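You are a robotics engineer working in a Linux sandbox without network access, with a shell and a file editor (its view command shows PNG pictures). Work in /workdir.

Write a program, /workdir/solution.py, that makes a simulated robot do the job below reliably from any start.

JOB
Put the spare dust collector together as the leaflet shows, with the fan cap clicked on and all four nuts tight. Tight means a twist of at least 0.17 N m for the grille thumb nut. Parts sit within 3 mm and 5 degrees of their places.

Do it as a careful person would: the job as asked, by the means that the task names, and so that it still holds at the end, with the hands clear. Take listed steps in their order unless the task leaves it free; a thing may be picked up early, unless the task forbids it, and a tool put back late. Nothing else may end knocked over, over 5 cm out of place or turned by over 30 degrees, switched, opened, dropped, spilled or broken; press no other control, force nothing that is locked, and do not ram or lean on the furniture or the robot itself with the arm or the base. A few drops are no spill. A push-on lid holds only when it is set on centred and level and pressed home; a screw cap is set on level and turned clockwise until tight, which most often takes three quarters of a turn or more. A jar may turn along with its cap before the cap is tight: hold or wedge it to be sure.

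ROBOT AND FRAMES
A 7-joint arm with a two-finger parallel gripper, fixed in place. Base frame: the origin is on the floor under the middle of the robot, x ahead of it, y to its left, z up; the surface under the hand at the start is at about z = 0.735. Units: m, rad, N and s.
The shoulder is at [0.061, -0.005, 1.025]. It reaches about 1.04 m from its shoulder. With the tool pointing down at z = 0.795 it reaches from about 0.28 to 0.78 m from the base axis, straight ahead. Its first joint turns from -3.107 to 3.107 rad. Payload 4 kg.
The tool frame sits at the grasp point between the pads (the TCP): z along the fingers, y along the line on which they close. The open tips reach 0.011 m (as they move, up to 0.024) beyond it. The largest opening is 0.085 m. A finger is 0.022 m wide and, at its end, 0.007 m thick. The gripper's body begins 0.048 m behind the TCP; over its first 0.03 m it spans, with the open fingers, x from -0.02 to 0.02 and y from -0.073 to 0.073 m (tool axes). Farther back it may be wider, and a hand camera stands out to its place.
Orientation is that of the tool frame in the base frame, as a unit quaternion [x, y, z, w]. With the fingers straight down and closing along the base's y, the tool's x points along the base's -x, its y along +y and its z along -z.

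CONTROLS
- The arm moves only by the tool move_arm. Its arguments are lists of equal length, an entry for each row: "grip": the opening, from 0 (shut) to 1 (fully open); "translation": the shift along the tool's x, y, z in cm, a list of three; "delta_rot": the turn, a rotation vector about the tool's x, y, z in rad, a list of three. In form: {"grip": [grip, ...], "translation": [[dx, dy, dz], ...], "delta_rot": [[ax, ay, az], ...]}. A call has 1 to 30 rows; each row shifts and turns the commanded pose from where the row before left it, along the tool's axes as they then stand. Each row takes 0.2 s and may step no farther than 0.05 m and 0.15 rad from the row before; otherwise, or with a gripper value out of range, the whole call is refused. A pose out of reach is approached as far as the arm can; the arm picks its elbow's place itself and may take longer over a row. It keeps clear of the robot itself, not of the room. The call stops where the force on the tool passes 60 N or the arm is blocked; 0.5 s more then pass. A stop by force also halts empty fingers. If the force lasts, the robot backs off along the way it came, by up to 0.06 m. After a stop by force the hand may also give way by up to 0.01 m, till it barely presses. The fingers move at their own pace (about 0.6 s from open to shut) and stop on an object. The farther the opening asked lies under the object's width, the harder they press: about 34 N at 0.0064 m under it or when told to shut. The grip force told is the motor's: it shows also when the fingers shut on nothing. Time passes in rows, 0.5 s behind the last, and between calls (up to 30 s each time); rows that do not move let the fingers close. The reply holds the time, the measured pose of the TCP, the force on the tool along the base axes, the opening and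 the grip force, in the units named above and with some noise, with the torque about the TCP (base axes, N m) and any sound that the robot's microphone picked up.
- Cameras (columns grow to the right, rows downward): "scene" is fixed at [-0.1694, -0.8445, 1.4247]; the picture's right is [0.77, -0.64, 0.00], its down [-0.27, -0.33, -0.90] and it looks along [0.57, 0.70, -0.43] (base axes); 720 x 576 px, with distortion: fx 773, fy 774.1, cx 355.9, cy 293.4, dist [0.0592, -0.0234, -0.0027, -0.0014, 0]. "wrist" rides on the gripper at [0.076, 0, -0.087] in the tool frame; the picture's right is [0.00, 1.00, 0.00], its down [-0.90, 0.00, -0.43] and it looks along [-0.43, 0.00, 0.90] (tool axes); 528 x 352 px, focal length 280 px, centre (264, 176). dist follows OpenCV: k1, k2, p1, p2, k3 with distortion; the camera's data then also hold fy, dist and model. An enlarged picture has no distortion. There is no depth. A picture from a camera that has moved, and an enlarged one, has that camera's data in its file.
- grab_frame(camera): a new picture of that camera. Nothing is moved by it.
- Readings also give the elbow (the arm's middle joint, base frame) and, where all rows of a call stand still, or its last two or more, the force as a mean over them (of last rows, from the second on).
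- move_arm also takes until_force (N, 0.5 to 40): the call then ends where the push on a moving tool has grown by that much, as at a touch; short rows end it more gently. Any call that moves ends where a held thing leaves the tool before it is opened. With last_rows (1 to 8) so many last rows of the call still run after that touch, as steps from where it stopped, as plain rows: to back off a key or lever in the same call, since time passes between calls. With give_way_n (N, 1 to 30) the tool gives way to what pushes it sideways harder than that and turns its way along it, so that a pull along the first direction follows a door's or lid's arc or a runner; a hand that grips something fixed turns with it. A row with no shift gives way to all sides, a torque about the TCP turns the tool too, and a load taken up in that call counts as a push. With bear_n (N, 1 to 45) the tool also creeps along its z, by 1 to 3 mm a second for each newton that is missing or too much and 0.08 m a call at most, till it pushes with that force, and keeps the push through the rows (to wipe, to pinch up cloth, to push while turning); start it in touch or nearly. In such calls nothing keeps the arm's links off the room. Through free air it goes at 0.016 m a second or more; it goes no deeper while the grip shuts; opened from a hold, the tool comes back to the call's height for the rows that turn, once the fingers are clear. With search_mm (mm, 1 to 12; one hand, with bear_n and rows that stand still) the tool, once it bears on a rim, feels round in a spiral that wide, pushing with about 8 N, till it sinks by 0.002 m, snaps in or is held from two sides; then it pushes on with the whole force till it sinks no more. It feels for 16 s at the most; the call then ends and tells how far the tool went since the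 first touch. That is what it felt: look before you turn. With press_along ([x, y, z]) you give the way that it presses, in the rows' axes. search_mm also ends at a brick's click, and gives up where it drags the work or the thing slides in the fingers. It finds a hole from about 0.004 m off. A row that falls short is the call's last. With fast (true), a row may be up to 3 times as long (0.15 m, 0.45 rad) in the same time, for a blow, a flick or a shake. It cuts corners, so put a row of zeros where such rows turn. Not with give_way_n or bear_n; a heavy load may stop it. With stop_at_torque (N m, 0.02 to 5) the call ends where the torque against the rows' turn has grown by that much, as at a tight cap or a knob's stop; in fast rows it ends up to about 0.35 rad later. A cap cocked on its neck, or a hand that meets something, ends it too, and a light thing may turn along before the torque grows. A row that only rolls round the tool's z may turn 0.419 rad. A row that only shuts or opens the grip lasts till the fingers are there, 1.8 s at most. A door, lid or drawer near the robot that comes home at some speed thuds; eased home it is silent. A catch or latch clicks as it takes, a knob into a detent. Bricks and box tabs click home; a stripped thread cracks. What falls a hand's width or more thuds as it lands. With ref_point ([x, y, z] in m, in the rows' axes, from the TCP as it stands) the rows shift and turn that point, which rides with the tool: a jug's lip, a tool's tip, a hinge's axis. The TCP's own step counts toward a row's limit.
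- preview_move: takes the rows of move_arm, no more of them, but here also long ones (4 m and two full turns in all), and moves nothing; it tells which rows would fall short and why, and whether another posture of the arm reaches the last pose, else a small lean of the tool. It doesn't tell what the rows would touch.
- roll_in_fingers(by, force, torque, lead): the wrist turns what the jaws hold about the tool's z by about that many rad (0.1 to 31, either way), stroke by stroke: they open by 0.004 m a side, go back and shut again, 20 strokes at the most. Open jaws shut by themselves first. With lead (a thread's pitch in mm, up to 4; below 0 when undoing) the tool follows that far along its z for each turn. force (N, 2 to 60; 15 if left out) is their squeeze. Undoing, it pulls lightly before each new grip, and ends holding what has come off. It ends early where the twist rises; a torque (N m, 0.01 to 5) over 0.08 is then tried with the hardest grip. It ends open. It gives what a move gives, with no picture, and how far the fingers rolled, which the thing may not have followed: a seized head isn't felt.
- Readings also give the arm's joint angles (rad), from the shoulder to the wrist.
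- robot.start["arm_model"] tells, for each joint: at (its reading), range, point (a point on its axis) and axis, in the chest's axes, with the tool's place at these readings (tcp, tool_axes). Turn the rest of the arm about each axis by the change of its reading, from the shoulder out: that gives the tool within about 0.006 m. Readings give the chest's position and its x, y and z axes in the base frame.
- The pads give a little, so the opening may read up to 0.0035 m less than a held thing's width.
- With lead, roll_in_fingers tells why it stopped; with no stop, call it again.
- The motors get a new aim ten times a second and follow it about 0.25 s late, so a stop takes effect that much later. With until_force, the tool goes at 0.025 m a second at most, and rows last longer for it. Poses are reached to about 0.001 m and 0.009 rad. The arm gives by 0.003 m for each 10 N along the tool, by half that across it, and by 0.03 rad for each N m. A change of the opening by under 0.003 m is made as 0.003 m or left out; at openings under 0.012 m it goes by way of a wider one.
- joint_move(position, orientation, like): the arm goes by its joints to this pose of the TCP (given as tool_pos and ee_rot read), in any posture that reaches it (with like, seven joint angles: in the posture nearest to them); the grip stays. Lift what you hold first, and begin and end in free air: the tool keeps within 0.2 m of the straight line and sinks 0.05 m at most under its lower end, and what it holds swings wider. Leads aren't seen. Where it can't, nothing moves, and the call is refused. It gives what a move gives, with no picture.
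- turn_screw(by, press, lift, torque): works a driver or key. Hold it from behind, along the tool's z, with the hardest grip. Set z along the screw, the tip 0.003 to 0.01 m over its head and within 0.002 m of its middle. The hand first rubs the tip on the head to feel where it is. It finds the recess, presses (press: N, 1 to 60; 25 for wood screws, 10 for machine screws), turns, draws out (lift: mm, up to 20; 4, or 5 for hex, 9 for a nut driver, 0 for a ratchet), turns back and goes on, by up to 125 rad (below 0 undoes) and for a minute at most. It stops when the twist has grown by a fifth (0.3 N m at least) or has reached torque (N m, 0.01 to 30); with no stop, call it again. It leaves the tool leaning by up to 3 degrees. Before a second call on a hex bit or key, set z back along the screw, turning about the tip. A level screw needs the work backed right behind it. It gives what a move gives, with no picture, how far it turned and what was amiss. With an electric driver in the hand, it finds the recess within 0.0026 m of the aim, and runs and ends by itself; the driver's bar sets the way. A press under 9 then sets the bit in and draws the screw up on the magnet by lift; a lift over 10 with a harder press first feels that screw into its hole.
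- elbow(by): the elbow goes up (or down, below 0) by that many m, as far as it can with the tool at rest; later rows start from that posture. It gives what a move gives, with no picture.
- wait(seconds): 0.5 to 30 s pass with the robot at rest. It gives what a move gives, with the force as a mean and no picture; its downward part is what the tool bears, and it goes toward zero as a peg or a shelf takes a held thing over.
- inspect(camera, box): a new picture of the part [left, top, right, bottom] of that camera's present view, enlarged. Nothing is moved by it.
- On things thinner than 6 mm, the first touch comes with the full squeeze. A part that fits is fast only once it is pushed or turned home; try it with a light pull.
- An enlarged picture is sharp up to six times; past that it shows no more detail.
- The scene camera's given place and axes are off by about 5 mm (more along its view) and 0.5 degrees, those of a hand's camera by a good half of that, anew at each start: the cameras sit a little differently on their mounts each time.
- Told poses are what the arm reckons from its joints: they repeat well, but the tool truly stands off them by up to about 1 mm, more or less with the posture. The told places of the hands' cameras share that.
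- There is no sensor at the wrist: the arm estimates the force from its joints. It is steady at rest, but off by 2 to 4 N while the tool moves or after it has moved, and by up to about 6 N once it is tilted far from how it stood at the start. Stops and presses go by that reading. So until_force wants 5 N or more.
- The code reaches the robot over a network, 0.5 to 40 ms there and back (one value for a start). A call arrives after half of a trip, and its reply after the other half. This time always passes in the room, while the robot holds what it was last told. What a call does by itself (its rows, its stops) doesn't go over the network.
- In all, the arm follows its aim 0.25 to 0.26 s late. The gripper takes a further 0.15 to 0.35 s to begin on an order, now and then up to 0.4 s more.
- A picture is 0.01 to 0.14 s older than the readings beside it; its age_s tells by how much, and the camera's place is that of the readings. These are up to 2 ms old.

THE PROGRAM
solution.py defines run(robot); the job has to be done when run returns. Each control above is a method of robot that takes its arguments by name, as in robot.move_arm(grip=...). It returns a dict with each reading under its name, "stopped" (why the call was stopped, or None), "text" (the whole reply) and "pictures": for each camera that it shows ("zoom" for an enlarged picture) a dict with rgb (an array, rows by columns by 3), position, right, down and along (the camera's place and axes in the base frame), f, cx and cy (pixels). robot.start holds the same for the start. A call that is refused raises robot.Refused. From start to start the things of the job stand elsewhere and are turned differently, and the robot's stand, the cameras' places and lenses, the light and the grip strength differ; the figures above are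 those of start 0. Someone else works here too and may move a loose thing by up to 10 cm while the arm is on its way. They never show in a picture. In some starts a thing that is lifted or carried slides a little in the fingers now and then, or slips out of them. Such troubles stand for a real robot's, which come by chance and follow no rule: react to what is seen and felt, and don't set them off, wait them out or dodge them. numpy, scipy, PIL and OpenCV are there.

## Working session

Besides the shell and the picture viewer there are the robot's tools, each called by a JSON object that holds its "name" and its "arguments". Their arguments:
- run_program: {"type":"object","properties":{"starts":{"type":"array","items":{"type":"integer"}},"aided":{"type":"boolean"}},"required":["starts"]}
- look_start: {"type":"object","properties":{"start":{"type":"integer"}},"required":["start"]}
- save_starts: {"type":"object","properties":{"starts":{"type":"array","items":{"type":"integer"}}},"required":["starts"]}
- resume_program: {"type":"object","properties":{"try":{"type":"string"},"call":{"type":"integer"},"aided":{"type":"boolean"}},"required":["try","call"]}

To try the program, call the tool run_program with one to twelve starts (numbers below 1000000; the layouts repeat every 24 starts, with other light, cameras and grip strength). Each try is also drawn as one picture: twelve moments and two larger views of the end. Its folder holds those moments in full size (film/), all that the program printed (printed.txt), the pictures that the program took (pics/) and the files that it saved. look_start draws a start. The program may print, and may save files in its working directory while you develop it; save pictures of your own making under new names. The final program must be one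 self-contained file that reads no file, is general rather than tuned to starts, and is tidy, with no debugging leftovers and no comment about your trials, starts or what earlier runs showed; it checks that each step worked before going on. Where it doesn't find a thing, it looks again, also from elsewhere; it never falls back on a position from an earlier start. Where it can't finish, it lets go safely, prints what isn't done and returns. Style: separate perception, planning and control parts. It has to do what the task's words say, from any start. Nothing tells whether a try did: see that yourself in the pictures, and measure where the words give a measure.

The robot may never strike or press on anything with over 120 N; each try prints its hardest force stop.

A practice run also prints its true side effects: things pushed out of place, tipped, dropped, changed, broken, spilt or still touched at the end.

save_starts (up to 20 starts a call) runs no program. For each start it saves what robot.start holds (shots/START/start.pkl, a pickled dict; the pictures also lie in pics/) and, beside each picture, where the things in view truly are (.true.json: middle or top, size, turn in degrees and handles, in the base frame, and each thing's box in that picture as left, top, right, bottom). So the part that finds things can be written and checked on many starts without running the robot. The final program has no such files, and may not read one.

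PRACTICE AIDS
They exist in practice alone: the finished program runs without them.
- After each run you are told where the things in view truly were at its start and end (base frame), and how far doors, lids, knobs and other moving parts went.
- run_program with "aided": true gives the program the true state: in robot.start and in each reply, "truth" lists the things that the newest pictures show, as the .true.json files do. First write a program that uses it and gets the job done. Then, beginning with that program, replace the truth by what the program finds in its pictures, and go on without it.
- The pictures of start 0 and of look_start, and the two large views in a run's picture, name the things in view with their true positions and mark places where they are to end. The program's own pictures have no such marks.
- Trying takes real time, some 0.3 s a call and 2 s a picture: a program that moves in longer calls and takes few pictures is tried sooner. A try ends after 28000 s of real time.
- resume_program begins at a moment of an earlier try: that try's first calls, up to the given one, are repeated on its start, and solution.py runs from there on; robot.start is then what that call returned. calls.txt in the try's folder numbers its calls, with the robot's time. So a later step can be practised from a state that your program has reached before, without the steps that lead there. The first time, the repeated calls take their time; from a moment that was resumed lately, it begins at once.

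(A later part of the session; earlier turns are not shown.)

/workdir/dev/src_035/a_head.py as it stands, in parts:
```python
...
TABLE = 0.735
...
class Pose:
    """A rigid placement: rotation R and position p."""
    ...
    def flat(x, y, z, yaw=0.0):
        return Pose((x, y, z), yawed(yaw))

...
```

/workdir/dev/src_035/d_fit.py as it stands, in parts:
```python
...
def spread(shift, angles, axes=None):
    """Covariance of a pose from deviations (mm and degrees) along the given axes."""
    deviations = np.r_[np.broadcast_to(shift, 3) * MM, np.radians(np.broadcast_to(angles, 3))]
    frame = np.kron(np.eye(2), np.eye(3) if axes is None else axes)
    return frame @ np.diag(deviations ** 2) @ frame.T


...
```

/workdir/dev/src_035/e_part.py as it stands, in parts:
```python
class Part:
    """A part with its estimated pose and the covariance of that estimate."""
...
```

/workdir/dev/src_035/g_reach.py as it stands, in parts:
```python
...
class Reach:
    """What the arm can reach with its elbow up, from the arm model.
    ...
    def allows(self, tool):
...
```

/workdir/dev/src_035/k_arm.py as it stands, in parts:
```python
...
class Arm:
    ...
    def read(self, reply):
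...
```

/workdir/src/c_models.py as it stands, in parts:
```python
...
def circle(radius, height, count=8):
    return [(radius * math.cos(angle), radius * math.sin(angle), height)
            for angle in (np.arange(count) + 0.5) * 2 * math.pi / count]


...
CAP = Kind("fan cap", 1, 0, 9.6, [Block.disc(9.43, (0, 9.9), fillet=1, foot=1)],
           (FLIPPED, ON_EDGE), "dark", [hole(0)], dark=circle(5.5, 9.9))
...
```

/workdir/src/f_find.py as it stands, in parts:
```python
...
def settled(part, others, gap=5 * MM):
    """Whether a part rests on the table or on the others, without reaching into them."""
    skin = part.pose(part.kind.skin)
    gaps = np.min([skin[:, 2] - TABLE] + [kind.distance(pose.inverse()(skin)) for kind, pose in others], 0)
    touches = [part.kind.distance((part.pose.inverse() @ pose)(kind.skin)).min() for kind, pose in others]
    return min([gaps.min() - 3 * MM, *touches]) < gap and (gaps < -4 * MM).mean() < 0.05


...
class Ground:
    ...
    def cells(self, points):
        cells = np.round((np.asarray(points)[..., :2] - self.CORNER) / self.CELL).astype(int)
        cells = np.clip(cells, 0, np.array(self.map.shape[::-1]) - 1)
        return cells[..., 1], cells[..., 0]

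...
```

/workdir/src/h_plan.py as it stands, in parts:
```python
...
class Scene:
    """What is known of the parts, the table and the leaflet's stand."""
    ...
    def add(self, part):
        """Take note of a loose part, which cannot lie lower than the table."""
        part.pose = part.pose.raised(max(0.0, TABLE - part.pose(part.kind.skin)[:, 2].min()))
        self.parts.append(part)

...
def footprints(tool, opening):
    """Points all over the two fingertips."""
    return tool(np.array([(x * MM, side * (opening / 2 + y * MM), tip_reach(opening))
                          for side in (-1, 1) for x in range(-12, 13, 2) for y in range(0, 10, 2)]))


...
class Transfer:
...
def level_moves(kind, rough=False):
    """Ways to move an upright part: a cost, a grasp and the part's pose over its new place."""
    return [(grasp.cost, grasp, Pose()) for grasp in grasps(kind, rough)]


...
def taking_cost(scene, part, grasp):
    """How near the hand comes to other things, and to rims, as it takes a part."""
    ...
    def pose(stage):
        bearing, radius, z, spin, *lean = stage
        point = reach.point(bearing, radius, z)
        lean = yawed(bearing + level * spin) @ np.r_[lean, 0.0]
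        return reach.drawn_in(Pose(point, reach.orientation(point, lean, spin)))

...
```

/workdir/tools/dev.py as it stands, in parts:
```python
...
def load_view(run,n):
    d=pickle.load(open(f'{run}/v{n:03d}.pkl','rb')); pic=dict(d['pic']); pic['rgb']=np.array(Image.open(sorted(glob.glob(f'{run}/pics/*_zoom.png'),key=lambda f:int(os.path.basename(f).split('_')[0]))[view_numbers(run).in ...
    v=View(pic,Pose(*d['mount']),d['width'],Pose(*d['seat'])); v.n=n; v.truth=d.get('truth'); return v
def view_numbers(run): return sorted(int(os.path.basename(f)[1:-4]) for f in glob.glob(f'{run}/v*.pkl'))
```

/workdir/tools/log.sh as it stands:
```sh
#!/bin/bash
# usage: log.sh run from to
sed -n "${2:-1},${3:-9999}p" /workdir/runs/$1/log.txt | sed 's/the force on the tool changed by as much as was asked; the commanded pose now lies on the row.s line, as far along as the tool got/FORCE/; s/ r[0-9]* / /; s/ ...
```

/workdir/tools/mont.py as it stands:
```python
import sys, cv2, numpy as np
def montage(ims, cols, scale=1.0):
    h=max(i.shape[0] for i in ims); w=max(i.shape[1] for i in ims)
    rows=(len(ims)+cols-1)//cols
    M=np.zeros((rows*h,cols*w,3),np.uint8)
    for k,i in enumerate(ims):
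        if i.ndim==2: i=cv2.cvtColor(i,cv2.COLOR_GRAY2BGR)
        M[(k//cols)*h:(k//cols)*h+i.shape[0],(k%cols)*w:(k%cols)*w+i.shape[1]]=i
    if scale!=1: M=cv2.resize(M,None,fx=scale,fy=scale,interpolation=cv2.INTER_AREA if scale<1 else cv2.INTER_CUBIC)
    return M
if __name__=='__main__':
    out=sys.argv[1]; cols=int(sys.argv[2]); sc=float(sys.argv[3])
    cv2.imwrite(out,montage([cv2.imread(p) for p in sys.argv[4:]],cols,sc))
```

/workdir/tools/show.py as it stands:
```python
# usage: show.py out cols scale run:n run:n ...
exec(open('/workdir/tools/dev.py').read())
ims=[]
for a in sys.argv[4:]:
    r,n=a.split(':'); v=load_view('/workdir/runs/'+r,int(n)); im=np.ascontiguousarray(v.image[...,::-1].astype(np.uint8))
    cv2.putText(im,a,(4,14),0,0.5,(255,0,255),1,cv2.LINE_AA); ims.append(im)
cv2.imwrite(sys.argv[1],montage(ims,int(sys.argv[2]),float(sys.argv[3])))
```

{"name": "run_program", "arguments": {"starts": [384,385,386,387,388,389,390,391,392,393,394,395]}}

```text
start 384: the program ran to its end; ended at 1269 s after 699 calls; force stops 0; side effects: none; picture: runs/037_start384/film.png
truly, at the start (base frame, m): dust collector housing middle [0.65, 0.175, 0.784], turned -173.0 degrees; fan motor middle [0.539, 0.423, 0.76], turned -89.0 degrees; fan wheel middle [0.656, 0.455, 0.747], turned -35.0 degrees; spacer sleeve middle [0.708, 0.003, 0.764], turned 108.0 degrees; spacer sleeve middle [0.727, -0.074, 0.764], turned 99.0 degrees; spacer sleeve middle [0.726, 0.304, 0.76], turned 115.0 degrees; spacer sleeve middle [0.614, -0.155, 0.764], turned 71.0 degrees; filter frame middle [0.681, 0.615, 0.75], turned -89.0 degrees; pleated filter middle [0.539, 0.615, 0.747], turned 1.0 degrees; pleated filter middle [0.519, -0.131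, 0.747], turned -38.0 degrees; slotted grille middle [0.745, -0.202, 0.756], turned -169.0 degrees; wrist rest middle [0.751, 0.449, 0.751], turned -89.0 degrees; fan cap middle [0.502, 0.568, 0.744], turned 144.0 degrees; grille thumb nut middle [0.578, 0.016, 0.746], turned -92.0 degrees; grille thumb nut middle [0.597, -0.05, 0.746], turned 73.0 degrees; grille thumb nut middle [0.522, 0.017, 0.746], turned -92.0 degrees
truly, at the end (base frame, m): dust collector housing middle [0.651, 0.174, 0.784], turned -173.0 degrees; filter frame middle [0.651, 0.174, 0.807], turned 7.0 degrees; pleated filter middle [0.616, 0.17, 0.809], turned 7.0 degrees; pleated filter middle [0.687, 0.179, 0.809], turned 7.0 degrees; slotted grille middle [0.652, 0.174, 0.828], turned -173.0 degrees; wrist rest middle [0.659, 0.113, 0.834], turned -172.0 degrees; grille thumb nut middle [0.582, 0.227, 0.829], turned -119.0 degrees; grille thumb nut middle [0.703, 0.243, 0.829], turned 125.0 degrees; grille thumb nut middle [0.719, 0.122, 0.829], turned -87.0 degrees; grille thumb nut middle [0.598, 0.106, 0.829], turned 35.0 degrees; grille parts tray middle [0.626, -0.118, 0.741], turned -92.0 degrees; dust collector leaflet middle [0.908, 0.132, 0.868], turned -88.0 degrees
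The dust collector is assembled.

start 385: the program ran to its end; ended at 1127 s after 640 calls; force stops 0; side effects: none; picture: runs/037_start385/film.png
truly, at the start (base frame, m): dust collector housing middle [0.555, 0.133, 0.784], turned 137.0 degrees; fan motor middle [0.444, 0.389, 0.757], turned 31.0 degrees; fan wheel middle [0.679, 0.379, 0.747], turned -90.0 degrees; spacer sleeve middle [0.718, 0.066, 0.76], turned 23.0 degrees; spacer sleeve middle [0.687, -0.14, 0.764], turned -46.0 degrees; spacer sleeve middle [0.736, 0.157, 0.76], turned 2.0 degrees; spacer sleeve middle [0.582, -0.232, 0.764], turned -132.0 degrees; filter frame middle [0.695, 0.548, 0.75], turned -90.0 degrees; pleated filter middle [0.553, 0.55, 0.747], turned 0.0 degrees; pleated filter middle [0.52, -0.274, 0.747], turned 0.0 degrees; slotted grille middle [0.695, -0.248, 0.756], turned -90.0 degrees; wrist rest middle [0.763, 0.382, 0.751], turned -90.0 degrees; fan cap middle [0.443, 0.525, 0.74], turned -137.0 degrees; grille thumb nut middle [0.593, -0.058, 0.746], turned 127.0 degrees; grille thumb nut middle [0.741, -0.102, 0.746], turned 116.0 degrees; grille thumb nut middle [0.537, -0.048, 0.746], turned -90.0 degrees
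truly, at the end (base frame, m): dust collector housing middle [0.554, 0.131, 0.784], turned 136.0 degrees; filter frame middle [0.555, 0.13, 0.807], turned -44.0 degrees; pleated filter middle [0.581, 0.106, 0.809], turned -44.0 degrees; pleated filter middle [0.529, 0.155, 0.809], turned 136.0 degrees; slotted grille middle [0.554, 0.13, 0.828], turned 136.0 degrees; wrist rest middle [0.511, 0.085, 0.834], turned 136.0 degrees; grille thumb nut middle [0.556, 0.045, 0.829], turned 132.0 degrees; grille thumb nut middle [0.468, 0.129, 0.829], turned 135.0 degrees; grille thumb nut middle [0.641, 0.133, 0.829], turned -135.0 degrees; grille thumb nut middle [0.552, 0.217, 0.829], turned 135.0 degrees; grille parts tray middle [0.645, -0.18, 0.741], turned -90.0 degrees; dust collector leaflet middle [0.91, 0.118, 0.868], turned -89.0 degrees
The dust collector is assembled.

start 386: the program ran to its end; ended at 1220 s after 697 calls; force stops 0; side effects: none; picture: runs/037_start386/film.png
truly, at the start (base frame, m): dust collector housing middle [0.567, 0.167, 0.784], turned 174.0 degrees; fan motor middle [0.537, 0.488, 0.76], turned -1.0 degrees; fan wheel middle [0.679, 0.379, 0.748], turned -90.0 degrees; spacer sleeve middle [0.705, 0.008, 0.76], turned 166.0 degrees; spacer sleeve middle [0.747, -0.13, 0.764], turned 175.0 degrees; spacer sleeve middle [0.781, 0.078, 0.76], turned -62.0 degrees; spacer sleeve middle [0.711, -0.139, 0.764], turned -32.0 degrees; filter frame middle [0.695, 0.548, 0.75], turned -90.0 degrees; pleated filter middle [0.42, 0.322, 0.743], turned -139.0 degrees; pleated filter middle [0.553, -0.265, 0.747], turned 0.0 degrees; slotted grille middle [0.706, -0.272, 0.756], turned 107.0 degrees; wrist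 rest middle [0.763, 0.382, 0.751], turned -90.0 degrees; grille thumb nut middle [0.593, -0.048, 0.746], turned -90.0 degrees; grille thumb nut middle [0.593, -0.106, 0.746], turned -90.0 degrees; grille thumb nut middle [0.392, -0.024, 0.742], turned 128.0 degrees; grille thumb nut middle [0.523, -0.128, 0.746], turned 24.0 degrees
truly, at the end (base frame, m): dust collector housing middle [0.566, 0.166, 0.784], turned 174.0 degrees; filter frame middle [0.567, 0.167, 0.807], turned -6.0 degrees; pleated filter middle [0.531, 0.171, 0.809], turned 174.0 degrees; pleated filter middle [0.603, 0.163, 0.809], turned 174.0 degrees; slotted grille middle [0.567, 0.166, 0.828], turned 174.0 degrees; wrist rest middle [0.56, 0.104, 0.834], turned 174.0 degrees; grille thumb nut middle [0.499, 0.112, 0.829], turned -100.0 degrees; grille thumb nut middle [0.633, 0.221, 0.829], turned 26.0 degrees; grille thumb nut middle [0.512, 0.234, 0.829], turned 169.0 degrees; grille thumb nut middle [0.62, 0.099, 0.829], turned 18.0 degrees; grille parts tray middle [0.645, -0.18, 0.741], turned -90.0 degrees; dust collector leaflet middle [0.913, 0.152, 0.868], turned -89.0 degrees
The dust collector is assembled.

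start 387: the program ran to its end; ended at 1232 s after 696 calls; force stops 0; side effects: none; picture: runs/037_start387/film.png
truly, at the start (base frame, m): dust collector housing middle [0.618, 0.128, 0.784], turned -164.0 degrees; fan motor middle [0.554, 0.551, 0.76], turned -45.0 degrees; fan wheel middle [0.651, 0.396, 0.748], turned 174.0 degrees; spacer sleeve middle [0.729, 0.005, 0.76], turned -39.0 degrees; spacer sleeve middle [0.626, -0.185, 0.764], turned 111.0 degrees; spacer sleeve middle [0.761, -0.036, 0.764], turned -133.0 degrees; spacer sleeve middle [0.776, -0.079, 0.764], turned -175.0 degrees; filter frame middle [0.695, 0.548, 0.75], turned -90.0 degrees; pleated filter middle [0.439, 0.353, 0.743], turned 157.0 degrees; pleated filter middle [0.531, -0.29, 0.747], turned 13.0 degrees; slotted grille middle [0.752, -0.255, 0.756], turned -86.0 degrees; wrist rest middle [0.763, 0.382, 0.751], turned -90.0 degrees; fan cap middle [0.441, 0.537, 0.74], turned 38.0 degrees; grille thumb nut middle [0.593, -0.048, 0.746], turned -90.0 degrees; grille thumb nut middle [0.746, -0.137, 0.746], turned 131.0 degrees; grille thumb nut middle [0.523, -0.21, 0.746], turned -146.0 degrees
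truly, at the end (base frame, m): dust collector housing middle [0.616, 0.129, 0.784], turned -164.0 degrees; filter frame middle [0.617, 0.129, 0.807], turned -164.0 degrees; pleated filter middle [0.583, 0.12, 0.809], turned 16.0 degrees; pleated filter middle [0.651, 0.139, 0.809], turned 16.0 degrees; slotted grille middle [0.616, 0.129, 0.828], turned -164.0 degrees; wrist rest middle [0.633, 0.069, 0.834], turned -164.0 degrees; grille thumb nut middle [0.658, 0.204, 0.829], turned -107.0 degrees; grille thumb nut middle [0.574, 0.054, 0.829], turned 132.0 degrees; grille thumb nut middle [0.541, 0.171, 0.829], turned -139.0 degrees; grille thumb nut middle [0.692, 0.087, 0.829], turned 11.0 degrees; grille parts tray middle [0.645, -0.18, 0.741], turned -90.0 degrees; dust collector leaflet middle [0.904, 0.147, 0.868], turned -91.0 degrees
The dust collector is assembled.

start 388: the program ran to its end; ended at 1259 s after 700 calls; force stops 0; side effects: none; picture: runs/037_start388/film.png
truly, at the start (base frame, m): dust collector housing middle [0.645, 0.245, 0.784], turned -16.0 degrees; fan motor middle [0.57, 0.499, 0.76], turned -43.0 degrees; fan wheel middle [0.679, 0.479, 0.748], turned -90.0 degrees; spacer sleeve middle [0.678, 0.077, 0.764], turned -42.0 degrees; spacer sleeve middle [0.59, -0.065, 0.764], turned -171.0 degrees; spacer sleeve middle [0.777, 0.141, 0.76], turned 46.0 degrees; spacer sleeve middle [0.584, -0.121, 0.764], turned 3.0 degrees; filter frame middle [0.58, 0.628, 0.75], turned -178.0 degrees; pleated filter middle [0.414, 0.58, 0.743], turned 162.0 degrees; pleated filter middle [0.564, -0.198, 0.747], turned 113.0 degrees; slotted grille middle [0.782, -0.172, 0.754], turned -120.0 degrees;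 wrist rest middle [0.763, 0.482, 0.751], turned -90.0 degrees; fan cap middle [0.4, 0.429, 0.74], turned -90.0 degrees; grille thumb nut middle [0.577, 0.078, 0.746], turned 171.0 degrees; grille thumb nut middle [0.667, -0.01, 0.746], turned 120.0 degrees; grille thumb nut middle [0.405, -0.139, 0.742], turned -92.0 degrees
truly, at the end (base frame, m): dust collector housing middle [0.626, 0.221, 0.784], turned -17.0 degrees; filter frame middle [0.626, 0.222, 0.807], turned 163.0 degrees; pleated filter middle [0.661, 0.212, 0.809], turned 163.0 degrees; pleated filter middle [0.592, 0.232, 0.809], turned 163.0 degrees; slotted grille middle [0.626, 0.222, 0.828], turned -17.0 degrees; wrist rest middle [0.644, 0.281, 0.834], turned 163.0 degrees; grille thumb nut middle [0.667, 0.145, 0.829], turned -80.0 degrees; grille thumb nut middle [0.703, 0.262, 0.829], turned 133.0 degrees; grille thumb nut middle [0.55, 0.181, 0.829], turned -79.0 degrees; grille thumb nut middle [0.586, 0.297, 0.829], turned -142.0 degrees; grille parts tray middle [0.645, -0.08, 0.741], turned -90.0 degrees
The dust collector is assembled.

start 389: the program ran to its end; ended at 1122 s after 634 calls; force stops 0; side effects: none; picture: runs/037_start389/film.png
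truly, at the start (base frame, m): dust collector housing middle [0.638, 0.111, 0.784], turned -17.0 degrees; fan motor middle [0.338, 0.408, 0.757], turned -126.0 degrees; fan wheel middle [0.625, 0.327, 0.747], turned -101.0 degrees; spacer sleeve middle [0.773, 0.107, 0.76], turned 170.0 degrees; spacer sleeve middle [0.589, -0.179, 0.764], turned 52.0 degrees; spacer sleeve middle [0.771, -0.081, 0.764], turned 73.0 degrees; spacer sleeve middle [0.691, -0.144, 0.764], turned 167.0 degrees; filter frame middle [0.695, 0.498, 0.75], turned -90.0 degrees; pleated filter middle [0.562, 0.513, 0.747], turned 15.0 degrees; pleated filter middle [0.562, -0.29, 0.747], turned -80.0 degrees; slotted grille middle [0.732, -0.315, 0.756], turned 79.0 degrees; wrist rest middle [0.763, 0.332, 0.751], turned -90.0 degrees; fan cap middle [0.347, 0.271, 0.74], turned -57.0 degrees; grille thumb nut middle [0.593, -0.098, 0.746], turned -90.0 degrees; grille thumb nut middle [0.596, -0.217, 0.746], turned -179.0 degrees; grille thumb nut middle [0.382, -0.307, 0.742], turned 180.0 degrees
truly, at the end (base frame, m): dust collector housing middle [0.635, 0.111, 0.784], turned -18.0 degrees; filter frame middle [0.635, 0.112, 0.807], turned -18.0 degrees; pleated filter middle [0.669, 0.101, 0.809], turned -18.0 degrees; pleated filter middle [0.601, 0.123, 0.809], turned -18.0 degrees; slotted grille middle [0.634, 0.111, 0.828], turned -18.0 degrees; wrist rest middle [0.654, 0.17, 0.834], turned 162.0 degrees; grille thumb nut middle [0.712, 0.15, 0.829], turned -85.0 degrees; grille thumb nut middle [0.558, 0.072, 0.829], turned 159.0 degrees; grille thumb nut middle [0.674, 0.034, 0.829], turned -175.0 degrees; grille thumb nut middle [0.596, 0.188, 0.829], turned 153.0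 degrees; fan parts tray middle [0.645, 0.43, 0.739], turned -90.0 degrees; dust collector leaflet middle [0.913, 0.168, 0.868], turned -91.0 degrees
The dust collector is assembled.

start 390: the program ran to its end; ended at 789 s after 546 calls; force stops 0; side effects: none; picture: runs/037_start390/film.png
truly, at the start (base frame, m): dust collector housing middle [0.643, 0.079, 0.784], turned 146.0 degrees; fan motor middle [0.41, 0.28, 0.757], turned -7.0 degrees; fan wheel middle [0.679, 0.329, 0.747], turned -90.0 degrees; spacer sleeve middle [0.776, -0.111, 0.764], turned -136.0 degrees; spacer sleeve middle [0.684, -0.159, 0.764], turned -169.0 degrees; spacer sleeve middle [0.65, -0.083, 0.764], turned 124.0 degrees; spacer sleeve middle [0.73, -0.147, 0.764], turned 84.0 degrees; filter frame middle [0.695, 0.498, 0.75], turned -90.0 degrees; pleated filter middle [0.57, 0.456, 0.747], turned -13.0 degrees; pleated filter middle [0.565, -0.337, 0.747], turned -158.0 degrees; slotted grille middle [0.728, -0.322, 0.756], turned -157.0 degrees; wrist rest middle [0.763, 0.332, 0.751], turned -90.0 degrees; fan cap middle [0.429, 0.469, 0.74], turned -141.0 degrees; grille thumb nut middle [0.593, -0.098, 0.746], turned -90.0 degrees; grille thumb nut middle [0.593, -0.156, 0.746], turned -90.0 degrees; grille thumb nut middle [0.546, -0.196, 0.746], turned 10.0 degrees
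truly, at the end (base frame, m): dust collector housing middle [0.643, 0.079, 0.784], turned 146.0 degrees; filter frame middle [0.643, 0.079, 0.807], turned -34.0 degrees; pleated filter middle [0.673, 0.058, 0.809], turned -35.0 degrees; pleated filter middle [0.614, 0.1, 0.809], turned -34.0 degrees; slotted grille middle [0.727, -0.322, 0.756], turned -156.0 degrees; wrist rest middle [0.763, 0.332, 0.751], turned -90.0 degrees; grille thumb nut middle [0.593, -0.098, 0.746], turned -90.0 degrees; grille thumb nut middle [0.593, -0.156, 0.746], turned -90.0 degrees; grille thumb nut middle [0.546, -0.196, 0.746], turned 10.0 degrees; grille thumb nut middle [0.473, -0.078, 0.742], turned 131.0 degrees; fan parts tray middle [0.645, 0.43, 0.739], turned -90.0 degrees
Stopped: no grille was found.
Not done: grille, thumb nut, thumb nut, thumb nut, thumb nut, wrist rest.

start 391: the program ran to its end; ended at 695 s after 494 calls; force stops 0; side effects: none; picture: runs/037_start391/film.png
truly, at the start (base frame, m): dust collector housing middle [0.58, 0.161, 0.784], turned -89.0 degrees; fan motor middle [0.382, 0.378, 0.757], turned 1.0 degrees; fan wheel middle [0.679, 0.379, 0.747], turned -90.0 degrees; spacer sleeve middle [0.597, 0.032, 0.76], turned 43.0 degrees; spacer sleeve middle [0.592, -0.152, 0.764], turned -141.0 degrees; spacer sleeve middle [0.728, 0.184, 0.76], turned -47.0 degrees; spacer sleeve middle [0.691, -0.16, 0.764], turned 173.0 degrees; filter frame middle [0.695, 0.548, 0.75], turned -90.0 degrees; pleated filter middle [0.553, 0.55, 0.747], turned 0.0 degrees; pleated filter middle [0.522, -0.276, 0.747], turned -5.0 degrees; slotted grille middle [0.664, -0.271, 0.756], turned -95.0 degrees; wrist rest middle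 [0.763, 0.382, 0.751], turned -90.0 degrees; fan cap middle [0.452, 0.343, 0.74], turned 64.0 degrees; grille thumb nut middle [0.507, 0.004, 0.742], turned 32.0 degrees; grille thumb nut middle [0.697, -0.11, 0.746], turned -180.0 degrees; grille thumb nut middle [0.548, -0.183, 0.746], turned -5.0 degrees
truly, at the end (base frame, m): dust collector housing middle [0.58, 0.161, 0.784], turned -89.0 degrees; filter frame middle [0.58, 0.162, 0.807], turned -89.0 degrees; pleated filter middle [0.581, 0.126, 0.809], turned -89.0 degrees; pleated filter middle [0.58, 0.198, 0.809], turned 91.0 degrees; slotted grille middle [0.665, -0.272, 0.756], turned -95.0 degrees; wrist rest middle [0.763, 0.382, 0.751], turned -90.0 degrees; grille thumb nut middle [0.507, 0.004, 0.742], turned 32.0 degrees; grille thumb nut middle [0.697, -0.11, 0.746], turned -180.0 degrees; grille thumb nut middle [0.548, -0.183, 0.746], turned -5.0 degrees; grille thumb nut middle [0.537, -0.131, 0.746], turned -80.0 degrees; fan parts tray middle [0.645, 0.48, 0.739], turned -90.0 degrees
Stopped: no grille was found.
Not done: grille, thumb nut, thumb nut, thumb nut, thumb nut, wrist rest.

start 392: the program ran to its end; ended at 1119 s after 654 calls; force stops 0; side effects: none; picture: runs/037_start392/film.png
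truly, at the start (base frame, m): dust collector housing middle [0.55, -0.068, 0.784], turned 13.0 degrees; fan motor middle [0.518, 0.155, 0.76], turned 1.0 degrees; fan wheel middle [0.679, 0.179, 0.747], turned -90.0 degrees; spacer sleeve middle [0.785, -0.058, 0.76], turned -118.0 degrees; spacer sleeve middle [0.769, -0.325, 0.764], turned 155.0 degrees; spacer sleeve middle [0.729, -0.123, 0.76], turned -168.0 degrees; spacer sleeve middle [0.67, -0.334, 0.764], turned -1.0 degrees; filter frame middle [0.695, 0.348, 0.75], turned -90.0 degrees; pleated filter middle [0.561, 0.264, 0.747], turned -166.0 degrees; pleated filter middle [0.548, -0.487, 0.747], turned 67.0 degrees; slotted grille middle [0.765, -0.479, 0.756], turned 95.0 degrees; wrist rest middle [0.763, 0.182, 0.751], turned -90.0 degrees; fan cap middle [0.407, 0.151, 0.74], turned 24.0 degrees; grille thumb nut middle [0.593, -0.248, 0.746], turned -90.0 degrees; grille thumb nut middle [0.631, -0.306, 0.746], turned 24.0 degrees; grille thumb nut middle [0.547, -0.381, 0.746], turned -100.0 degrees
truly, at the end (base frame, m): dust collector housing middle [0.547, -0.066, 0.784], turned 12.0 degrees; filter frame middle [0.546, -0.066, 0.807], turned -167.0 degrees; pleated filter middle [0.511, -0.073, 0.809], turned 12.0 degrees; pleated filter middle [0.581, -0.057, 0.809], turned 13.0 degrees; slotted grille middle [0.546, -0.066, 0.828], turned 12.0 degrees; wrist rest middle [0.533, -0.005, 0.834], turned -167.0 degrees; grille thumb nut middle [0.593, 0.007, 0.829], turned -109.0 degrees; grille thumb nut middle [0.474, -0.019, 0.829], turned -22.0 degrees; grille thumb nut middle [0.5, -0.139, 0.829], turned -147.0 degrees; grille thumb nut middle [0.619, -0.112, 0.829], turned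 -26.0 degrees; fan parts tray middle [0.645, 0.28, 0.739], turned -90.0 degrees; dust collector leaflet middle [0.914, 0.007, 0.868], turned -91.0 degrees
The dust collector is assembled.

start 393: the program ran to its end; ended at 1249 s after 705 calls; force stops 0; side effects: none; picture: runs/037_start393/film.png
truly, at the start (base frame, m): dust collector housing middle [0.711, 0.005, 0.784], turned 139.0 degrees; fan motor middle [0.6, 0.208, 0.76], turned -90.0 degrees; fan wheel middle [0.729, 0.229, 0.747], turned -90.0 degrees; spacer sleeve middle [0.681, -0.185, 0.764], turned -142.0 degrees; spacer sleeve middle [0.733, -0.277, 0.764], turned 173.0 degrees; spacer sleeve middle [0.81, -0.177, 0.764], turned 176.0 degrees; spacer sleeve middle [0.651, -0.25, 0.764], turned -115.0 degrees; filter frame middle [0.726, 0.393, 0.75], turned 72.0 degrees; pleated filter middle [0.448, 0.228, 0.743], turned -172.0 degrees; pleated filter middle [0.603, -0.415, 0.747], turned 0.0 degrees; slotted grille middle [0.791, -0.435, 0.756], turned -47.0 degrees; wrist rest middle [0.813, 0.232, 0.751], turned -90.0 degrees; fan cap middle [0.577, 0.398, 0.744], turned -97.0 degrees; grille thumb nut middle [0.642, -0.31, 0.746], turned -144.0 degrees; grille thumb nut middle [0.689, -0.28, 0.746], turned 161.0 degrees; grille thumb nut middle [0.617, -0.172, 0.746], turned -110.0 degrees
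truly, at the end (base frame, m): dust collector housing middle [0.671, -0.012, 0.784], turned 145.0 degrees; filter frame middle [0.672, -0.012, 0.807], turned 145.0 degrees; pleated filter middle [0.642, 0.008, 0.809], turned 145.0 degrees; pleated filter middle [0.701, -0.033, 0.809], turned 145.0 degrees; slotted grille middle [0.672, -0.012, 0.828], turned 145.0 degrees; wrist rest middle [0.636, -0.063, 0.834], turned 145.0 degrees; grille thumb nut middle [0.756, 0.003, 0.829], turned -152.0 degrees; grille thumb nut middle [0.686, -0.097, 0.829], turned 136.0 degrees; grille thumb nut middle [0.656, 0.073, 0.829], turned -100.0 degrees; grille thumb nut middle [0.586, -0.027, 0.829], turned 141.0 degrees; grille parts tray middle [0.696, -0.33, 0.741], turned -90.0 degrees
The dust collector is assembled.

start 394: the program ran to its end; ended at 494 s after 300 calls; force stops 0; side effects: none; picture: runs/037_start394/film.png
truly, at the start (base frame, m): dust collector housing middle [0.588, 0.104, 0.784], turned -42.0 degrees; fan motor middle [0.583, 0.424, 0.76], turned -92.0 degrees; fan wheel middle [0.717, 0.332, 0.748], turned -92.0 degrees; spacer sleeve middle [0.766, 0.069, 0.76], turned 163.0 degrees; spacer sleeve middle [0.738, -0.133, 0.764], turned 63.0 degrees; spacer sleeve middle [0.738, -0.001, 0.76], turned -39.0 degrees; spacer sleeve middle [0.666, -0.134, 0.764], turned -80.0 degrees; filter frame middle [0.738, 0.5, 0.75], turned -92.0 degrees; pleated filter middle [0.586, 0.546, 0.747], turned 147.0 degrees; pleated filter middle [0.603, -0.315, 0.747], turned 0.0 degrees; slotted grille middle [0.752, -0.254, 0.756], turned -97.0 degrees; wrist rest middle [0.8, 0.332, 0.751], turned -92.0 degrees; fan cap middle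 [0.516, 0.331, 0.74], turned 161.0 degrees; grille thumb nut middle [0.643, -0.098, 0.746], turned -90.0 degrees; grille thumb nut middle [0.629, -0.195, 0.746], turned -19.0 degrees; grille thumb nut middle [0.594, -0.074, 0.746], turned -22.0 degrees
truly, at the end (base frame, m): dust collector housing middle [0.587, 0.104, 0.784], turned -42.0 degrees; fan motor middle [0.588, 0.103, 0.768], turned -41.0 degrees; fan wheel middle [0.587, 0.103, 0.775], turned -92.0 degrees; spacer sleeve middle [0.766, 0.069, 0.76], turned 163.0 degrees; spacer sleeve middle [0.738, -0.133, 0.764], turned 63.0 degrees; spacer sleeve middle [0.738, -0.001, 0.76], turned -39.0 degrees; spacer sleeve middle [0.666, -0.134, 0.764], turned -80.0 degrees; filter frame middle [0.69, 0.542, 0.75], turned -79.0 degrees; pleated filter middle [0.533, 0.552, 0.747], turned 160.0 degrees; pleated filter middle [0.603, -0.315, 0.747], turned 0.0 degrees; slotted grille middle [0.752, -0.254, 0.756], turned -97.0 degrees; wrist rest middle [0.787, 0.392, 0.751], turned -80.0 degrees; fan cap middle [0.515, 0.33, 0.74], turned 155.0 degrees; grille thumb nut middle [0.643, -0.098, 0.746], turned -90.0 degrees; grille thumb nut middle [0.629, -0.195, 0.746], turned -19.0 degrees; grille thumb nut middle [0.594, -0.074, 0.746], turned -22.0 degrees
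Stopped: the fingers met something beside the fan cap.
Not done: fan cap, spacer sleeve, spacer sleeve, spacer sleeve, spacer sleeve, filter frame, filter, filter, grille, thumb nut, thumb nut, thumb nut, thumb nut, wrist rest.

start 395: the program ran to its end; ended at 1140 s after 636 calls; force stops 0; side effects: none; picture: runs/037_start395/film.png
truly, at the start (base frame, m): dust collector housing middle [0.604, 0.233, 0.784], turned -96.0 degrees; fan motor middle [0.395, 0.457, 0.757], turned -82.0 degrees; fan wheel middle [0.67, 0.42, 0.747], turned 14.0 degrees; spacer sleeve middle [0.612, 0.097, 0.76], turned 21.0 degrees; spacer sleeve middle [0.616, -0.056, 0.764], turned 102.0 degrees; spacer sleeve middle [0.734, 0.165, 0.76], turned -174.0 degrees; spacer sleeve middle [0.724, -0.064, 0.764], turned 124.0 degrees; filter frame middle [0.695, 0.598, 0.75], turned -90.0 degrees; pleated filter middle [0.539, 0.567, 0.747], turned 150.0 degrees; pleated filter middle [0.507, -0.188, 0.747], turned -179.0 degrees; slotted grille middle [0.753, -0.215, 0.756], turned 179.0 degrees; wrist rest middle [0.763, 0.432, 0.751], turned -90.0 degrees; fan cap middle [0.429, 0.372, 0.74], turned -176.0 degrees; grille thumb nut middle [0.58, 0.01, 0.746], turned 122.0 degrees; grille thumb nut middle [0.582, -0.061, 0.746], turned -91.0 degrees; grille thumb nut middle [0.536, -0.014, 0.746], turned 176.0 degrees
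truly, at the end (base frame, m): dust collector housing middle [0.604, 0.233, 0.784], turned -96.0 degrees; filter frame middle [0.604, 0.234, 0.807], turned -96.0 degrees; pleated filter middle [0.601, 0.197, 0.809], turned 84.0 degrees; pleated filter middle [0.608, 0.269, 0.809], turned -97.0 degrees; slotted grille middle [0.605, 0.234, 0.828], turned -96.0 degrees; wrist rest middle [0.667, 0.226, 0.834], turned -96.0 degrees; grille thumb nut middle [0.55, 0.3, 0.829], turned 76.0 degrees; grille thumb nut middle [0.537, 0.179, 0.829], turned -104.0 degrees; grille thumb nut middle [0.658, 0.166, 0.829], turned 138.0 degrees; grille thumb nut middle [0.672, 0.287, 0.829], turned -45.0 degrees; grille parts tray middle [0.633, -0.136, 0.741], turned -91.0 degrees
The dust collector is assembled.
```

```bash
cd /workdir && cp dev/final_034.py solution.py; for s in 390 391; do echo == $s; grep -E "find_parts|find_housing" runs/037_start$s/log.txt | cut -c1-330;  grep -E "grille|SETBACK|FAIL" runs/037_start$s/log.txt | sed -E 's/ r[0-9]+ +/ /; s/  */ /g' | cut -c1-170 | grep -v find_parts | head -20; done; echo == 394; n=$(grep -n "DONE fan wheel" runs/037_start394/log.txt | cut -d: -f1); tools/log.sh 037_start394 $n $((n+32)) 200
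```

```text
== 390
#22 t38 r31 find_housing [642.3 78.8 -0.0 y145.6 t0.1] mount [ 0.1   0.42 -0.99] stand (array([0.91, 0.11, 0.88]), array([0.23, 0.18]), np.float64(59.98462450628482))
#52 t82 r143 find_parts sing[642.3 78.8 -0.0 y145.6 t0.1] rame[695.2 496.3 4.1 y90.0 t0.0] ille[727.2 -323.3 11.9 y-157.3 t0.2] heel[679.9 329.0 3.6 y12.2 t0.4] rest[762.6 330.0 4.3 y89.7 t1.9] lter[570.5 454.3 3.9 y166.6 t0.6] lter[564.1 -338.6 3.5 y21.7 t0.6] otor[410.1 279.4 0.2 y83.6 t0.1]  nut[592.4 -98.9 4.6 y0.1 t0.0]  nu
#62 t101 install SETBACK the arm was stopped on its way
#207 t300 install SETBACK the spacer sleeve has left the fingers
#296 t435 match v296 grille: sup 0.98 share 0.86 d [0.36 0.84 0.9 ] [ 0.1 0.06 -0. ] surprise 0.5 [727.6 -322.4 12.8 y-157.3 t0.1]
#299 t439 match v299 grille: sup 0.98 share 0.74 d [ 0.02 0.02 -0.66] [0.01 0.07 0.02] surprise 1.7 [727.6 -322.4 12.2 y-157.3 t0.2]
#300 t441 take grille from tilt 0 pitch 9 skew 0 at [0. 0.] w 13.9 ff 21.6 in-hand offset [-0.18 0.1 -0.05] [ 0.02 0.04 -0. ] q [-0.5 1.21 -0.09 0.66 0.04 1.13 0.33]
#302 t442 match v302 grille: sup 0.97 share 0.67 d [-0.02 0.2 -0.54] [ 0.16 -0.04 0.15] surprise 1.5 [727.4 -321.5 31.5 y-157.2 t0.2]
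#303 t444 install SETBACK the arm was stopped on its way
#317 t462 examine 0.00 grille mid [ 726.71 -321.82 20.84] y-156 t0 
#317 t462 trace False 0 grille near [ 730.03 -299.95 834.61] 
#325 t473 examine 0.00 grille mid [ 726.49 -322.26 20.72] y-156 t0 
#333 t481 examine 0.00 grille mid [ 726.39 -322.23 20.58] y-156 t0 
#341 t490 examine 0.00 grille mid [ 726.41 -322.51 20.71] y-156 t0 
#349 t500 examine 0.00 grille mid [ 726.44 -322.26 20.92] y-156 t0 
#378 t545 examine 0.00 grille mid [ 727.12 -322.23 20.62] y-156 t0 
#386 t554 examine 0.00 grille mid [ 727.24 -321.84 20.67] y-156 t0 
#398 t566 examine 0.00 grille mid [ 727.26 -321.63 20.41] y-156 t0 
#448 t635 examine 0.00 grille mid [ 726.86 -322.33 20.79] y-156 t0 
#460 t653 examine 0.00 grille mid [ 726.43 -322.35 20.89] y-156 t0 
#470 t666 examine 0.00 grille mid [ 726.47 -322.18 20.85] y-156 t0 
#506 t720 examine 0.00 grille mid [ 727.21 -321.99 21.05] y-156 t0 
== 391
#22 t38 r27 find_housing [579.6 161.1 -0.0 y-89.0 t0.1] mount [0.77 0.27 0.08] stand (array([0.9 , 0.18, 0.88]), array([0.23, 0.18]), np.float64(59.85914814889784))
#52 t82 r141 find_parts sing[579.6 161.1 -0.0 y-89.0 t0.1] rame[695.3 547.6 4.1 y89.8 t0.1] ille[664.5 -271.3 12.8 y-95.0 t0.1] heel[680.2 379.7 4.5 y12.0 t0.5] rest[762.6 381.7 4.6 y90.0 t3.2] lter[521.4 -276.4 3.9 y175.0 t0.1] lter[552.8 550.6 3.7 y0.0 t0.8] otor[382.0 378.4 0.0 y1.0 t0.0]  nut[547.4 -183.0 4.0 y24.8 t0.0]  nu
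#264 t374 match v264 grille: sup 1.00 share 0.78 d [ 0.1 -0.23 -0.68] [0.01 0.09 0.01] surprise 0.3 [664.6 -271.5 12.1 y-95.0 t0.0]
#267 t378 match v267 grille: sup 0.97 share 0.60 d [0.19 0.03 0.16] [ 0.03 -0.05 -0. ] surprise 0.8 [664.8 -271.5 12.2 y-95.0 t0.1]
#268 t379 take grille from tilt 0 pitch 0 skew 0 at [0. 0.] w 14.1 ff 29.1 in-hand offset [ 0. -0.02 -0.09] [-0.14 -0. 0. ] q [-0.45 1.11 -0.06 0.89 0.05 1.15 0.3 ]
#270 t380 match v270 grille: sup 0.56 share 0.73 d [ 2.27 0.31 -15.57] [-0.32 -4.02 0.31] surprise 40.5 [668.0 -271.0 17.5 y-95.0 t4.1]
#270 t380 match v270 grille: sup 0.97 share 0.72 d [ -0.15 -0.42 -20.75] [-0.02 0.07 0.33] surprise 53.5 [665.0 -271.6 12.3 y-95.0 t0.1]
#270 t380 install SETBACK the grille has left the fingers
#284 t404 examine 0.00 grille mid [ 664.4 -271.97 21.06] y-95 t0 
#284 t404 trace False 0 grille near [ 665.11 -271.23 777.07] 
#292 t414 examine 0.00 grille mid [ 665.01 -271.61 20.84] y-95 t0 
#300 t424 examine 0.00 grille mid [ 664.99 -271.57 20.81] y-95 t0 
#308 t434 examine 0.00 grille mid [ 664.88 -271.89 21.05] y-95 t0 
#316 t446 examine 0.00 grille mid [ 664.87 -271.83 21.03] y-95 t0 
#345 t485 examine 0.00 grille mid [ 664.34 -271.49 20.96] y-95 t0 
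#353 t493 examine 0.00 grille mid [ 664.5 -271.47 21.03] y-95 t0 
#404 t564 examine 0.00 grille mid [ 665.03 -271.89 21.14] y-95 t0 
#412 t573 examine 0.00 grille mid [ 665.06 -271.77 21.25] y-95 t0 
#424 t589 examine 0.00 grille mid [ 664.99 -271.71 20.76] y-95 t0 
#458 t631 examine 0.00 grille mid [ 664.38 -271.6 20.99] y-95 t0 
#492 t691 FAILURE no grille was found
== 394
#157 t203 install DONE fan wheel [588.1 103.6 30.8 y-41.8 t0.2] 
#159 t213 elbow {'by': 0.035881969835940386} swivel 0.56 -> 0.23 [0.16 0.9 -0.7] [0.38 0.8 -0.28] moved 0.9 dt 1.6
#160 t213 match v160 fan cap: sup 0.94 share 1.00 d [0.22 -0.6 1.17] [-0.09 -0.22 -0.] surprise 0.5 [516.9 331.1 1.2 y-3.7 t0.3]
#163 t217 match v163 fan cap: sup 0.91 share 1.00 d [-0.41 0.29 -0.32] [-0.04 -0.41 -0.02] surprise 1.9 [516.5 331.4 0.6 y-3.7 t0.4]
#166 t225 let_go lean 0
#166 t225 take SETBACK the fingers do not close on the fan cap
#166 t225 install SETBACK the fingers do not close on the fan cap
#166 t225 put_back 
#180 t246 examine 0.94 fan cap mid [515.15 330.17 4.93] y-141 t0 
#180 t246 trace True 0 fan cap near [517.93 331.22 739.97] 
#182 t256 match v182 fan cap: sup 0.96 share 1.00 d [-0.31 -0.29 -0.11] [0.5 -0.06 -0.04] surprise 0.3 [514.8 329.9 -0.1 y-140.7 t0.6]
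#184 t260 TEXT stopped in row 13: FORCE F [0.2 0.4 -0.6] w 32.3
#184 t260 take SETBACK the fingers met something beside the fan cap
#184 t260 install SETBACK the fingers met something beside the fan cap
#184 t260 put_back 
#198 t285 examine 0.95 fan cap mid [515.32 329.96 5.54] y144 t0 
#198 t285 trace True 0 fan cap near [514.85 329.88 739.9] 
#200 t294 match v200 fan cap: sup 0.96 share 1.00 d [-1. -0.34 0.26] [-0.01 -0.34 -0.06] surprise 0.4 [514.3 329.6 0.9 y143.7 t0.3]
#202 t298 TEXT stopped in row 13: FORCE F [0.8 -1.4 -0.7] w 32.3
#202 t298 take SETBACK the fingers met something beside the fan cap
#202 t298 install SETBACK the fingers met something beside the fan cap
#202 t298 put_back 
#216 t321 examine 0.93 fan cap mid [514.78 329.99 4.75] y-129 t0 
#216 t321 trace True 0 fan cap near [514.31 329.61 740.75] 
#218 t331 match v218 fan cap: sup 0.90 share 1.00 d [0.32 0.01 0.99] [0.6 0.23 0.] surprise 0.5 [515.1 330.1 1.0 y-128.6 t0.7]
#220 t336 TEXT stopped in row 13: FORCE F [-0.4 -1.4 -0.8] w 32.3
#220 t336 take SETBACK the fingers met something beside the fan cap
#220 t336 install SETBACK the fingers met something beside the fan cap
#220 t336 put_back 
#234 t360 examine 0.91 fan cap mid [514.64 330.13 5.36] y-3 t0 
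#234 t360 trace True 0 fan cap near [515.06 330.01 740.68] 
#236 t370 match v236 fan cap: sup 0.98 share 1.00 d [0.25 -0.29 -0.25] [0.57 0.11 -0.02] surprise 0.4 [514.9 329.9 0.2 y-3.1 t0.7]
#238 t375 TEXT stopped in row 13: FORCE F [-0.3 -0.9 -0.9] w 32.3
```

```bash
cd /workdir && export OMP_NUM_THREADS=1 OPENBLAS_NUM_THREADS=1 && grep -E "SETBACK|DONE|TEXT|take " runs/037_start394/log.txt | grep -v -E "take SETBACK|fetch SET" | sed -E 's/ r[0-9]+ +/ /; s/  */ /g; s/in-hand.*//' | cut -c1-120 | head -24; grep -E "^(16[0-9]|18[1-5]) " runs/037_start394/calls.txt | cut -c1-150; python3 tools/show.py view/top.png 3 0.9 037_start394:160 037_start394:163 037_start394:170 037_start394:182 037_start394:200 037_start394:218
```

```text
#123 t148 take motor from tilt 0 pitch 0 skew 0 at [0. 0.] w 40.0 ff 19.5 
#133 t160 TEXT stopped in row 9: the force on the tool changed by as much as was asked; the commanded pose now lies on t
#134 t161 TEXT stopped in row 4: the force on the tool changed by as much as was asked; the commanded pose now lies on t
#135 t178 TEXT the tool went since the first touch: [-0.0023, -0.001, -0.0007] F [ 0.95 -0.67 5.42] w 40.0
#138 t181 install DONE motor [587.2 103.4 11.4 y-41.6 t0.1] 
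#144 t189 take fan wheel from tilt 0 pitch 6 skew 0 at [0. 0.] w 26.0 ff 19.8 
#157 t203 install DONE fan wheel [588.1 103.6 30.8 y-41.8 t0.2] 
#166 t225 install SETBACK the fingers do not close on the fan cap
#184 t260 TEXT stopped in row 13: the force on the tool changed by as much as was asked; the commanded pose now lies on 
#184 t260 install SETBACK the fingers met something beside the fan cap
#202 t298 TEXT stopped in row 13: the force on the tool changed by as much as was asked; the commanded pose now lies on 
#202 t298 install SETBACK the fingers met something beside the fan cap
#220 t336 TEXT stopped in row 13: the force on the tool changed by as much as was asked; the commanded pose now lies on 
#220 t336 install SETBACK the fingers met something beside the fan cap
#238 t375 TEXT stopped in row 13: the force on the tool changed by as much as was asked; the commanded pose now lies on 
#238 t375 install SETBACK the fingers met something beside the fan cap
#261 t421 install SETBACK the fingers do not close on the fan cap
#280 t456 TEXT stopped in row 13: the force on the tool changed by as much as was asked; the commanded pose now lies on 
#280 t456 install SETBACK the fingers met something beside the fan cap
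#298 t490 TEXT stopped in row 13: the force on the tool changed by as much as was asked; the commanded pose now lies on 
#298 t490 install SETBACK the fingers met something beside the fan cap
160 212.8 s inspect
161 214.0 s move_arm
162 217.1 s move_arm
163 217.1 s inspect
164 222.7 s move_arm
165 223.8 s move_arm
166 225.1 s move_arm
167 226.4 s move_arm
168 227.5 s move_arm
169 228.8 s move_arm
181 255.7 s move_arm
182 255.7 s inspect
183 256.9 s move_arm
184 260.3 s move_arm
185 262.0 s move_arm
```

View /workdir/view/top.png

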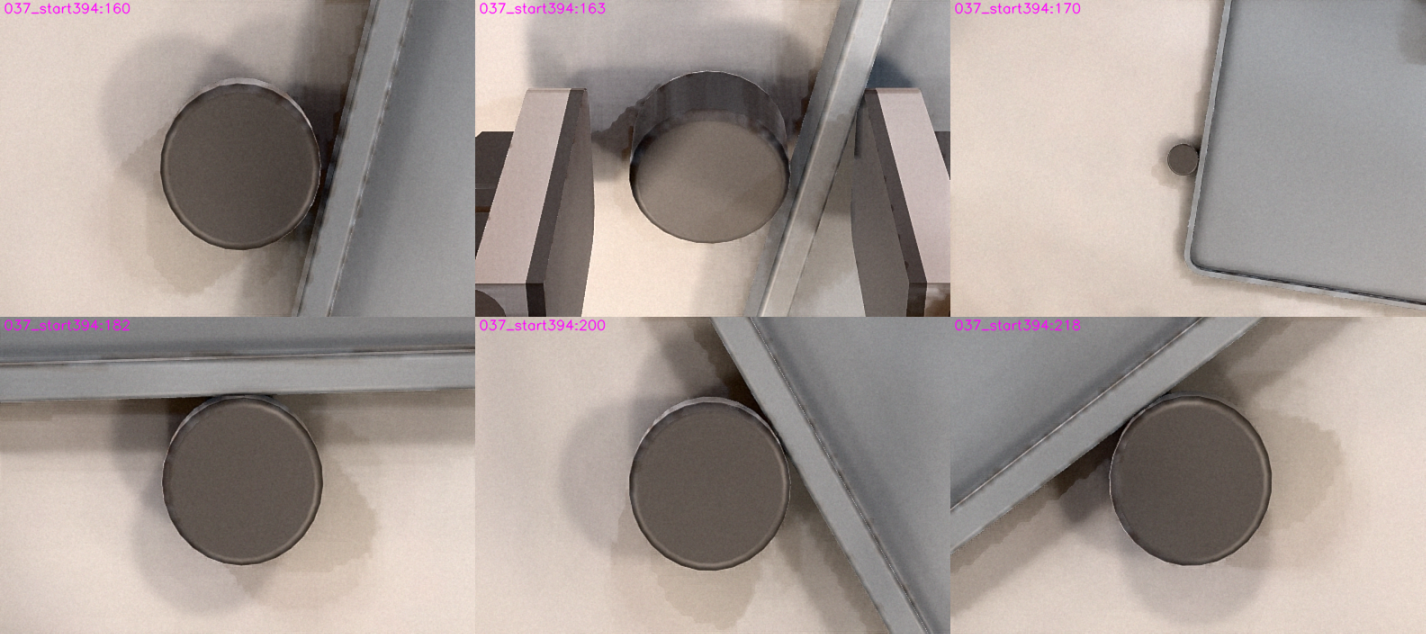

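```bash
cd /workdir && export OMP_NUM_THREADS=1 OPENBLAS_NUM_THREADS=1
tools/log.sh 037_start394 8 24 150 | grep -v find_parts; cat > tools/t_rim.py <<'EOF'
exec(open('/workdir/tools/dev.py').read())
run='runs/037_start394'; ns=[n for n in view_numbers(run) if 168<n<182]; print(ns)
st=pickle.load(open('shots/9/start.pkl','rb')); reach=Reach(st)
sc=Scene()
for n in ns[1:4]: sc.ground.add(load_view(run,n))
cap=Part(CAP,Pose.flat(0.5150,0.330,TABLE,float(sys.argv[1])),spread(1,1)); sc.parts=[cap]
r,c=sc.ground.cells(cap.middle); im=sc.ground.map[r-25:r+25,c-25:c+25]
im=cv2.cvtColor(cv2.resize((255-np.minimum(im,2)*100).astype(np.uint8),None,fx=10,fy=10,interpolation=0),cv2.COLOR_GRAY2BGR)
rows=[]
for cost,g,_ in level_moves(CAP):
    tool=cap.pose@g.tool
    if reach.allows(tool): rows.append((cost+taking_cost(sc,cap,g),cost,g,tool))
rows.sort(key=lambda r:r[0])
for t,cost,g,tool in rows[:8]: print('%.2f %.2f'%(t,cost),'pitch %.0f'%math.degrees(g.pitch),'dir %.0f'%(math.degrees(math.atan2(tool.R[1,1],tool.R[0,1]))%180),(tool.p-cap.middle)[:2]*1000)
for p in footprints(rows[0][3],rows[0][2].opening): cv2.circle(im,tuple((((p[:2]-sc.ground.CORNER)/0.002-(c-25,r-25)+0.5)*10).astype(int)),2,(0,0,255),-1)
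cv2.imwrite('view/top.png',im)
EOF
python3 tools/t_rim.py 0.1
```

```text
#53 t88 elbow {'by': 0.05090954117601364} swivel 0.67 -> 0.20 [0.14 0.6 1.26] [-0.27 0.38 0.54] moved 0.4 dt 2.1
#116 t138 bring_housing_near [588.7 103.8 0.0 y-41.6 t0.1]
#118 t142 match v118 motor: sup 0.93 share 1.00 d [-0.07 -0.57 -0.86] [-0.17 0.63 -0.18] surprise 1.0 [582.8 423.6 2.7 y-2.5 t0.6]
#121 t146 match v121 motor: sup 0.94 share 1.00 d [0.2 0.29 1.16] [0. 0.11 0.13] surprise 2.3 [583.1 424.0 3.9 y-2.4 t0.2]
#123 t148 take motor from tilt 0 pitch 0 skew 0 at [0. 0.] w 40.0 ff 19.5 in-hand offset [-0.42 0. -0.89] [0. -0.08 -0.] q [0.59 1.17 -0.27 0.8 0.27 1
#125 t149 match v125 motor: sup 0.95 share 0.83 d [-0.01 -0.22 0.58] [0.05 0.06 0.04] surprise 1.4 [582.9 423.3 24.4 y-2.8 t0.2]
#127 t154 match v127 motor: sup 0.97 share 0.83 d [0.06 0.03 0.21] [-0.08 0.12 0.08] surprise 0.6 [589.1 103.2 110.3 y48.4 t0.5]
#128 t154 match v128 housing: sup 0.90 share 0.68 d [-0.05 0.36 -0.56] [-0.06 0.01 -0.1] surprise 1.0 [588.6 104.1 -0.6 y-41.7 t0.1]
#131 t156 match v131 housing: sup 0.89 share 0.57 d [0.26 -0.2 0.44] [0.1 -0.01 0.04] surprise 0.9 [588.9 104.0 0.0 y-41.6 t0.0]
#133 t160 TEXT stopped in row 9: FORCE F [1.3 -0.4 0.5] w 40.0
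#133 t160 lower left 4.9 F [1.3 -0.4 0.5] lateral [0.48 0.]
#134 t161 TEXT stopped in row 4: FORCE F [-0.8 -1.4 -3.5] w 40.0
#134 t161 lower left 2.8 F [-0.8 -1.4 -3.5] lateral [-0.48 -0.13]
#135 t178 TEXT the tool went since the first touch: [-0.0023, -0.001, -0.0007] F [0.95 -0.67 5.42] w 40.0
#135 t178 feel_for left -0.9
#137 t181 let_go lean 0
[170, 172, 174, 176, 178, 180]
0.14 0.00 pitch 0 dir 6 [0. 0.]
0.14 0.00 pitch 0 dir 6 [0. 0.]
0.15 0.00 pitch 0 dir 21 [0. 0.]
0.15 0.00 pitch 0 dir 21 [0. 0.]
0.18 0.05 pitch 2 dir 6 [-0.04  0.36]
0.19 0.05 pitch 2 dir 6 [ 0.04 -0.36]
0.20 0.00 pitch 0 dir 36 [0. 0.]
0.20 0.00 pitch 0 dir 36 [0. 0.]
```

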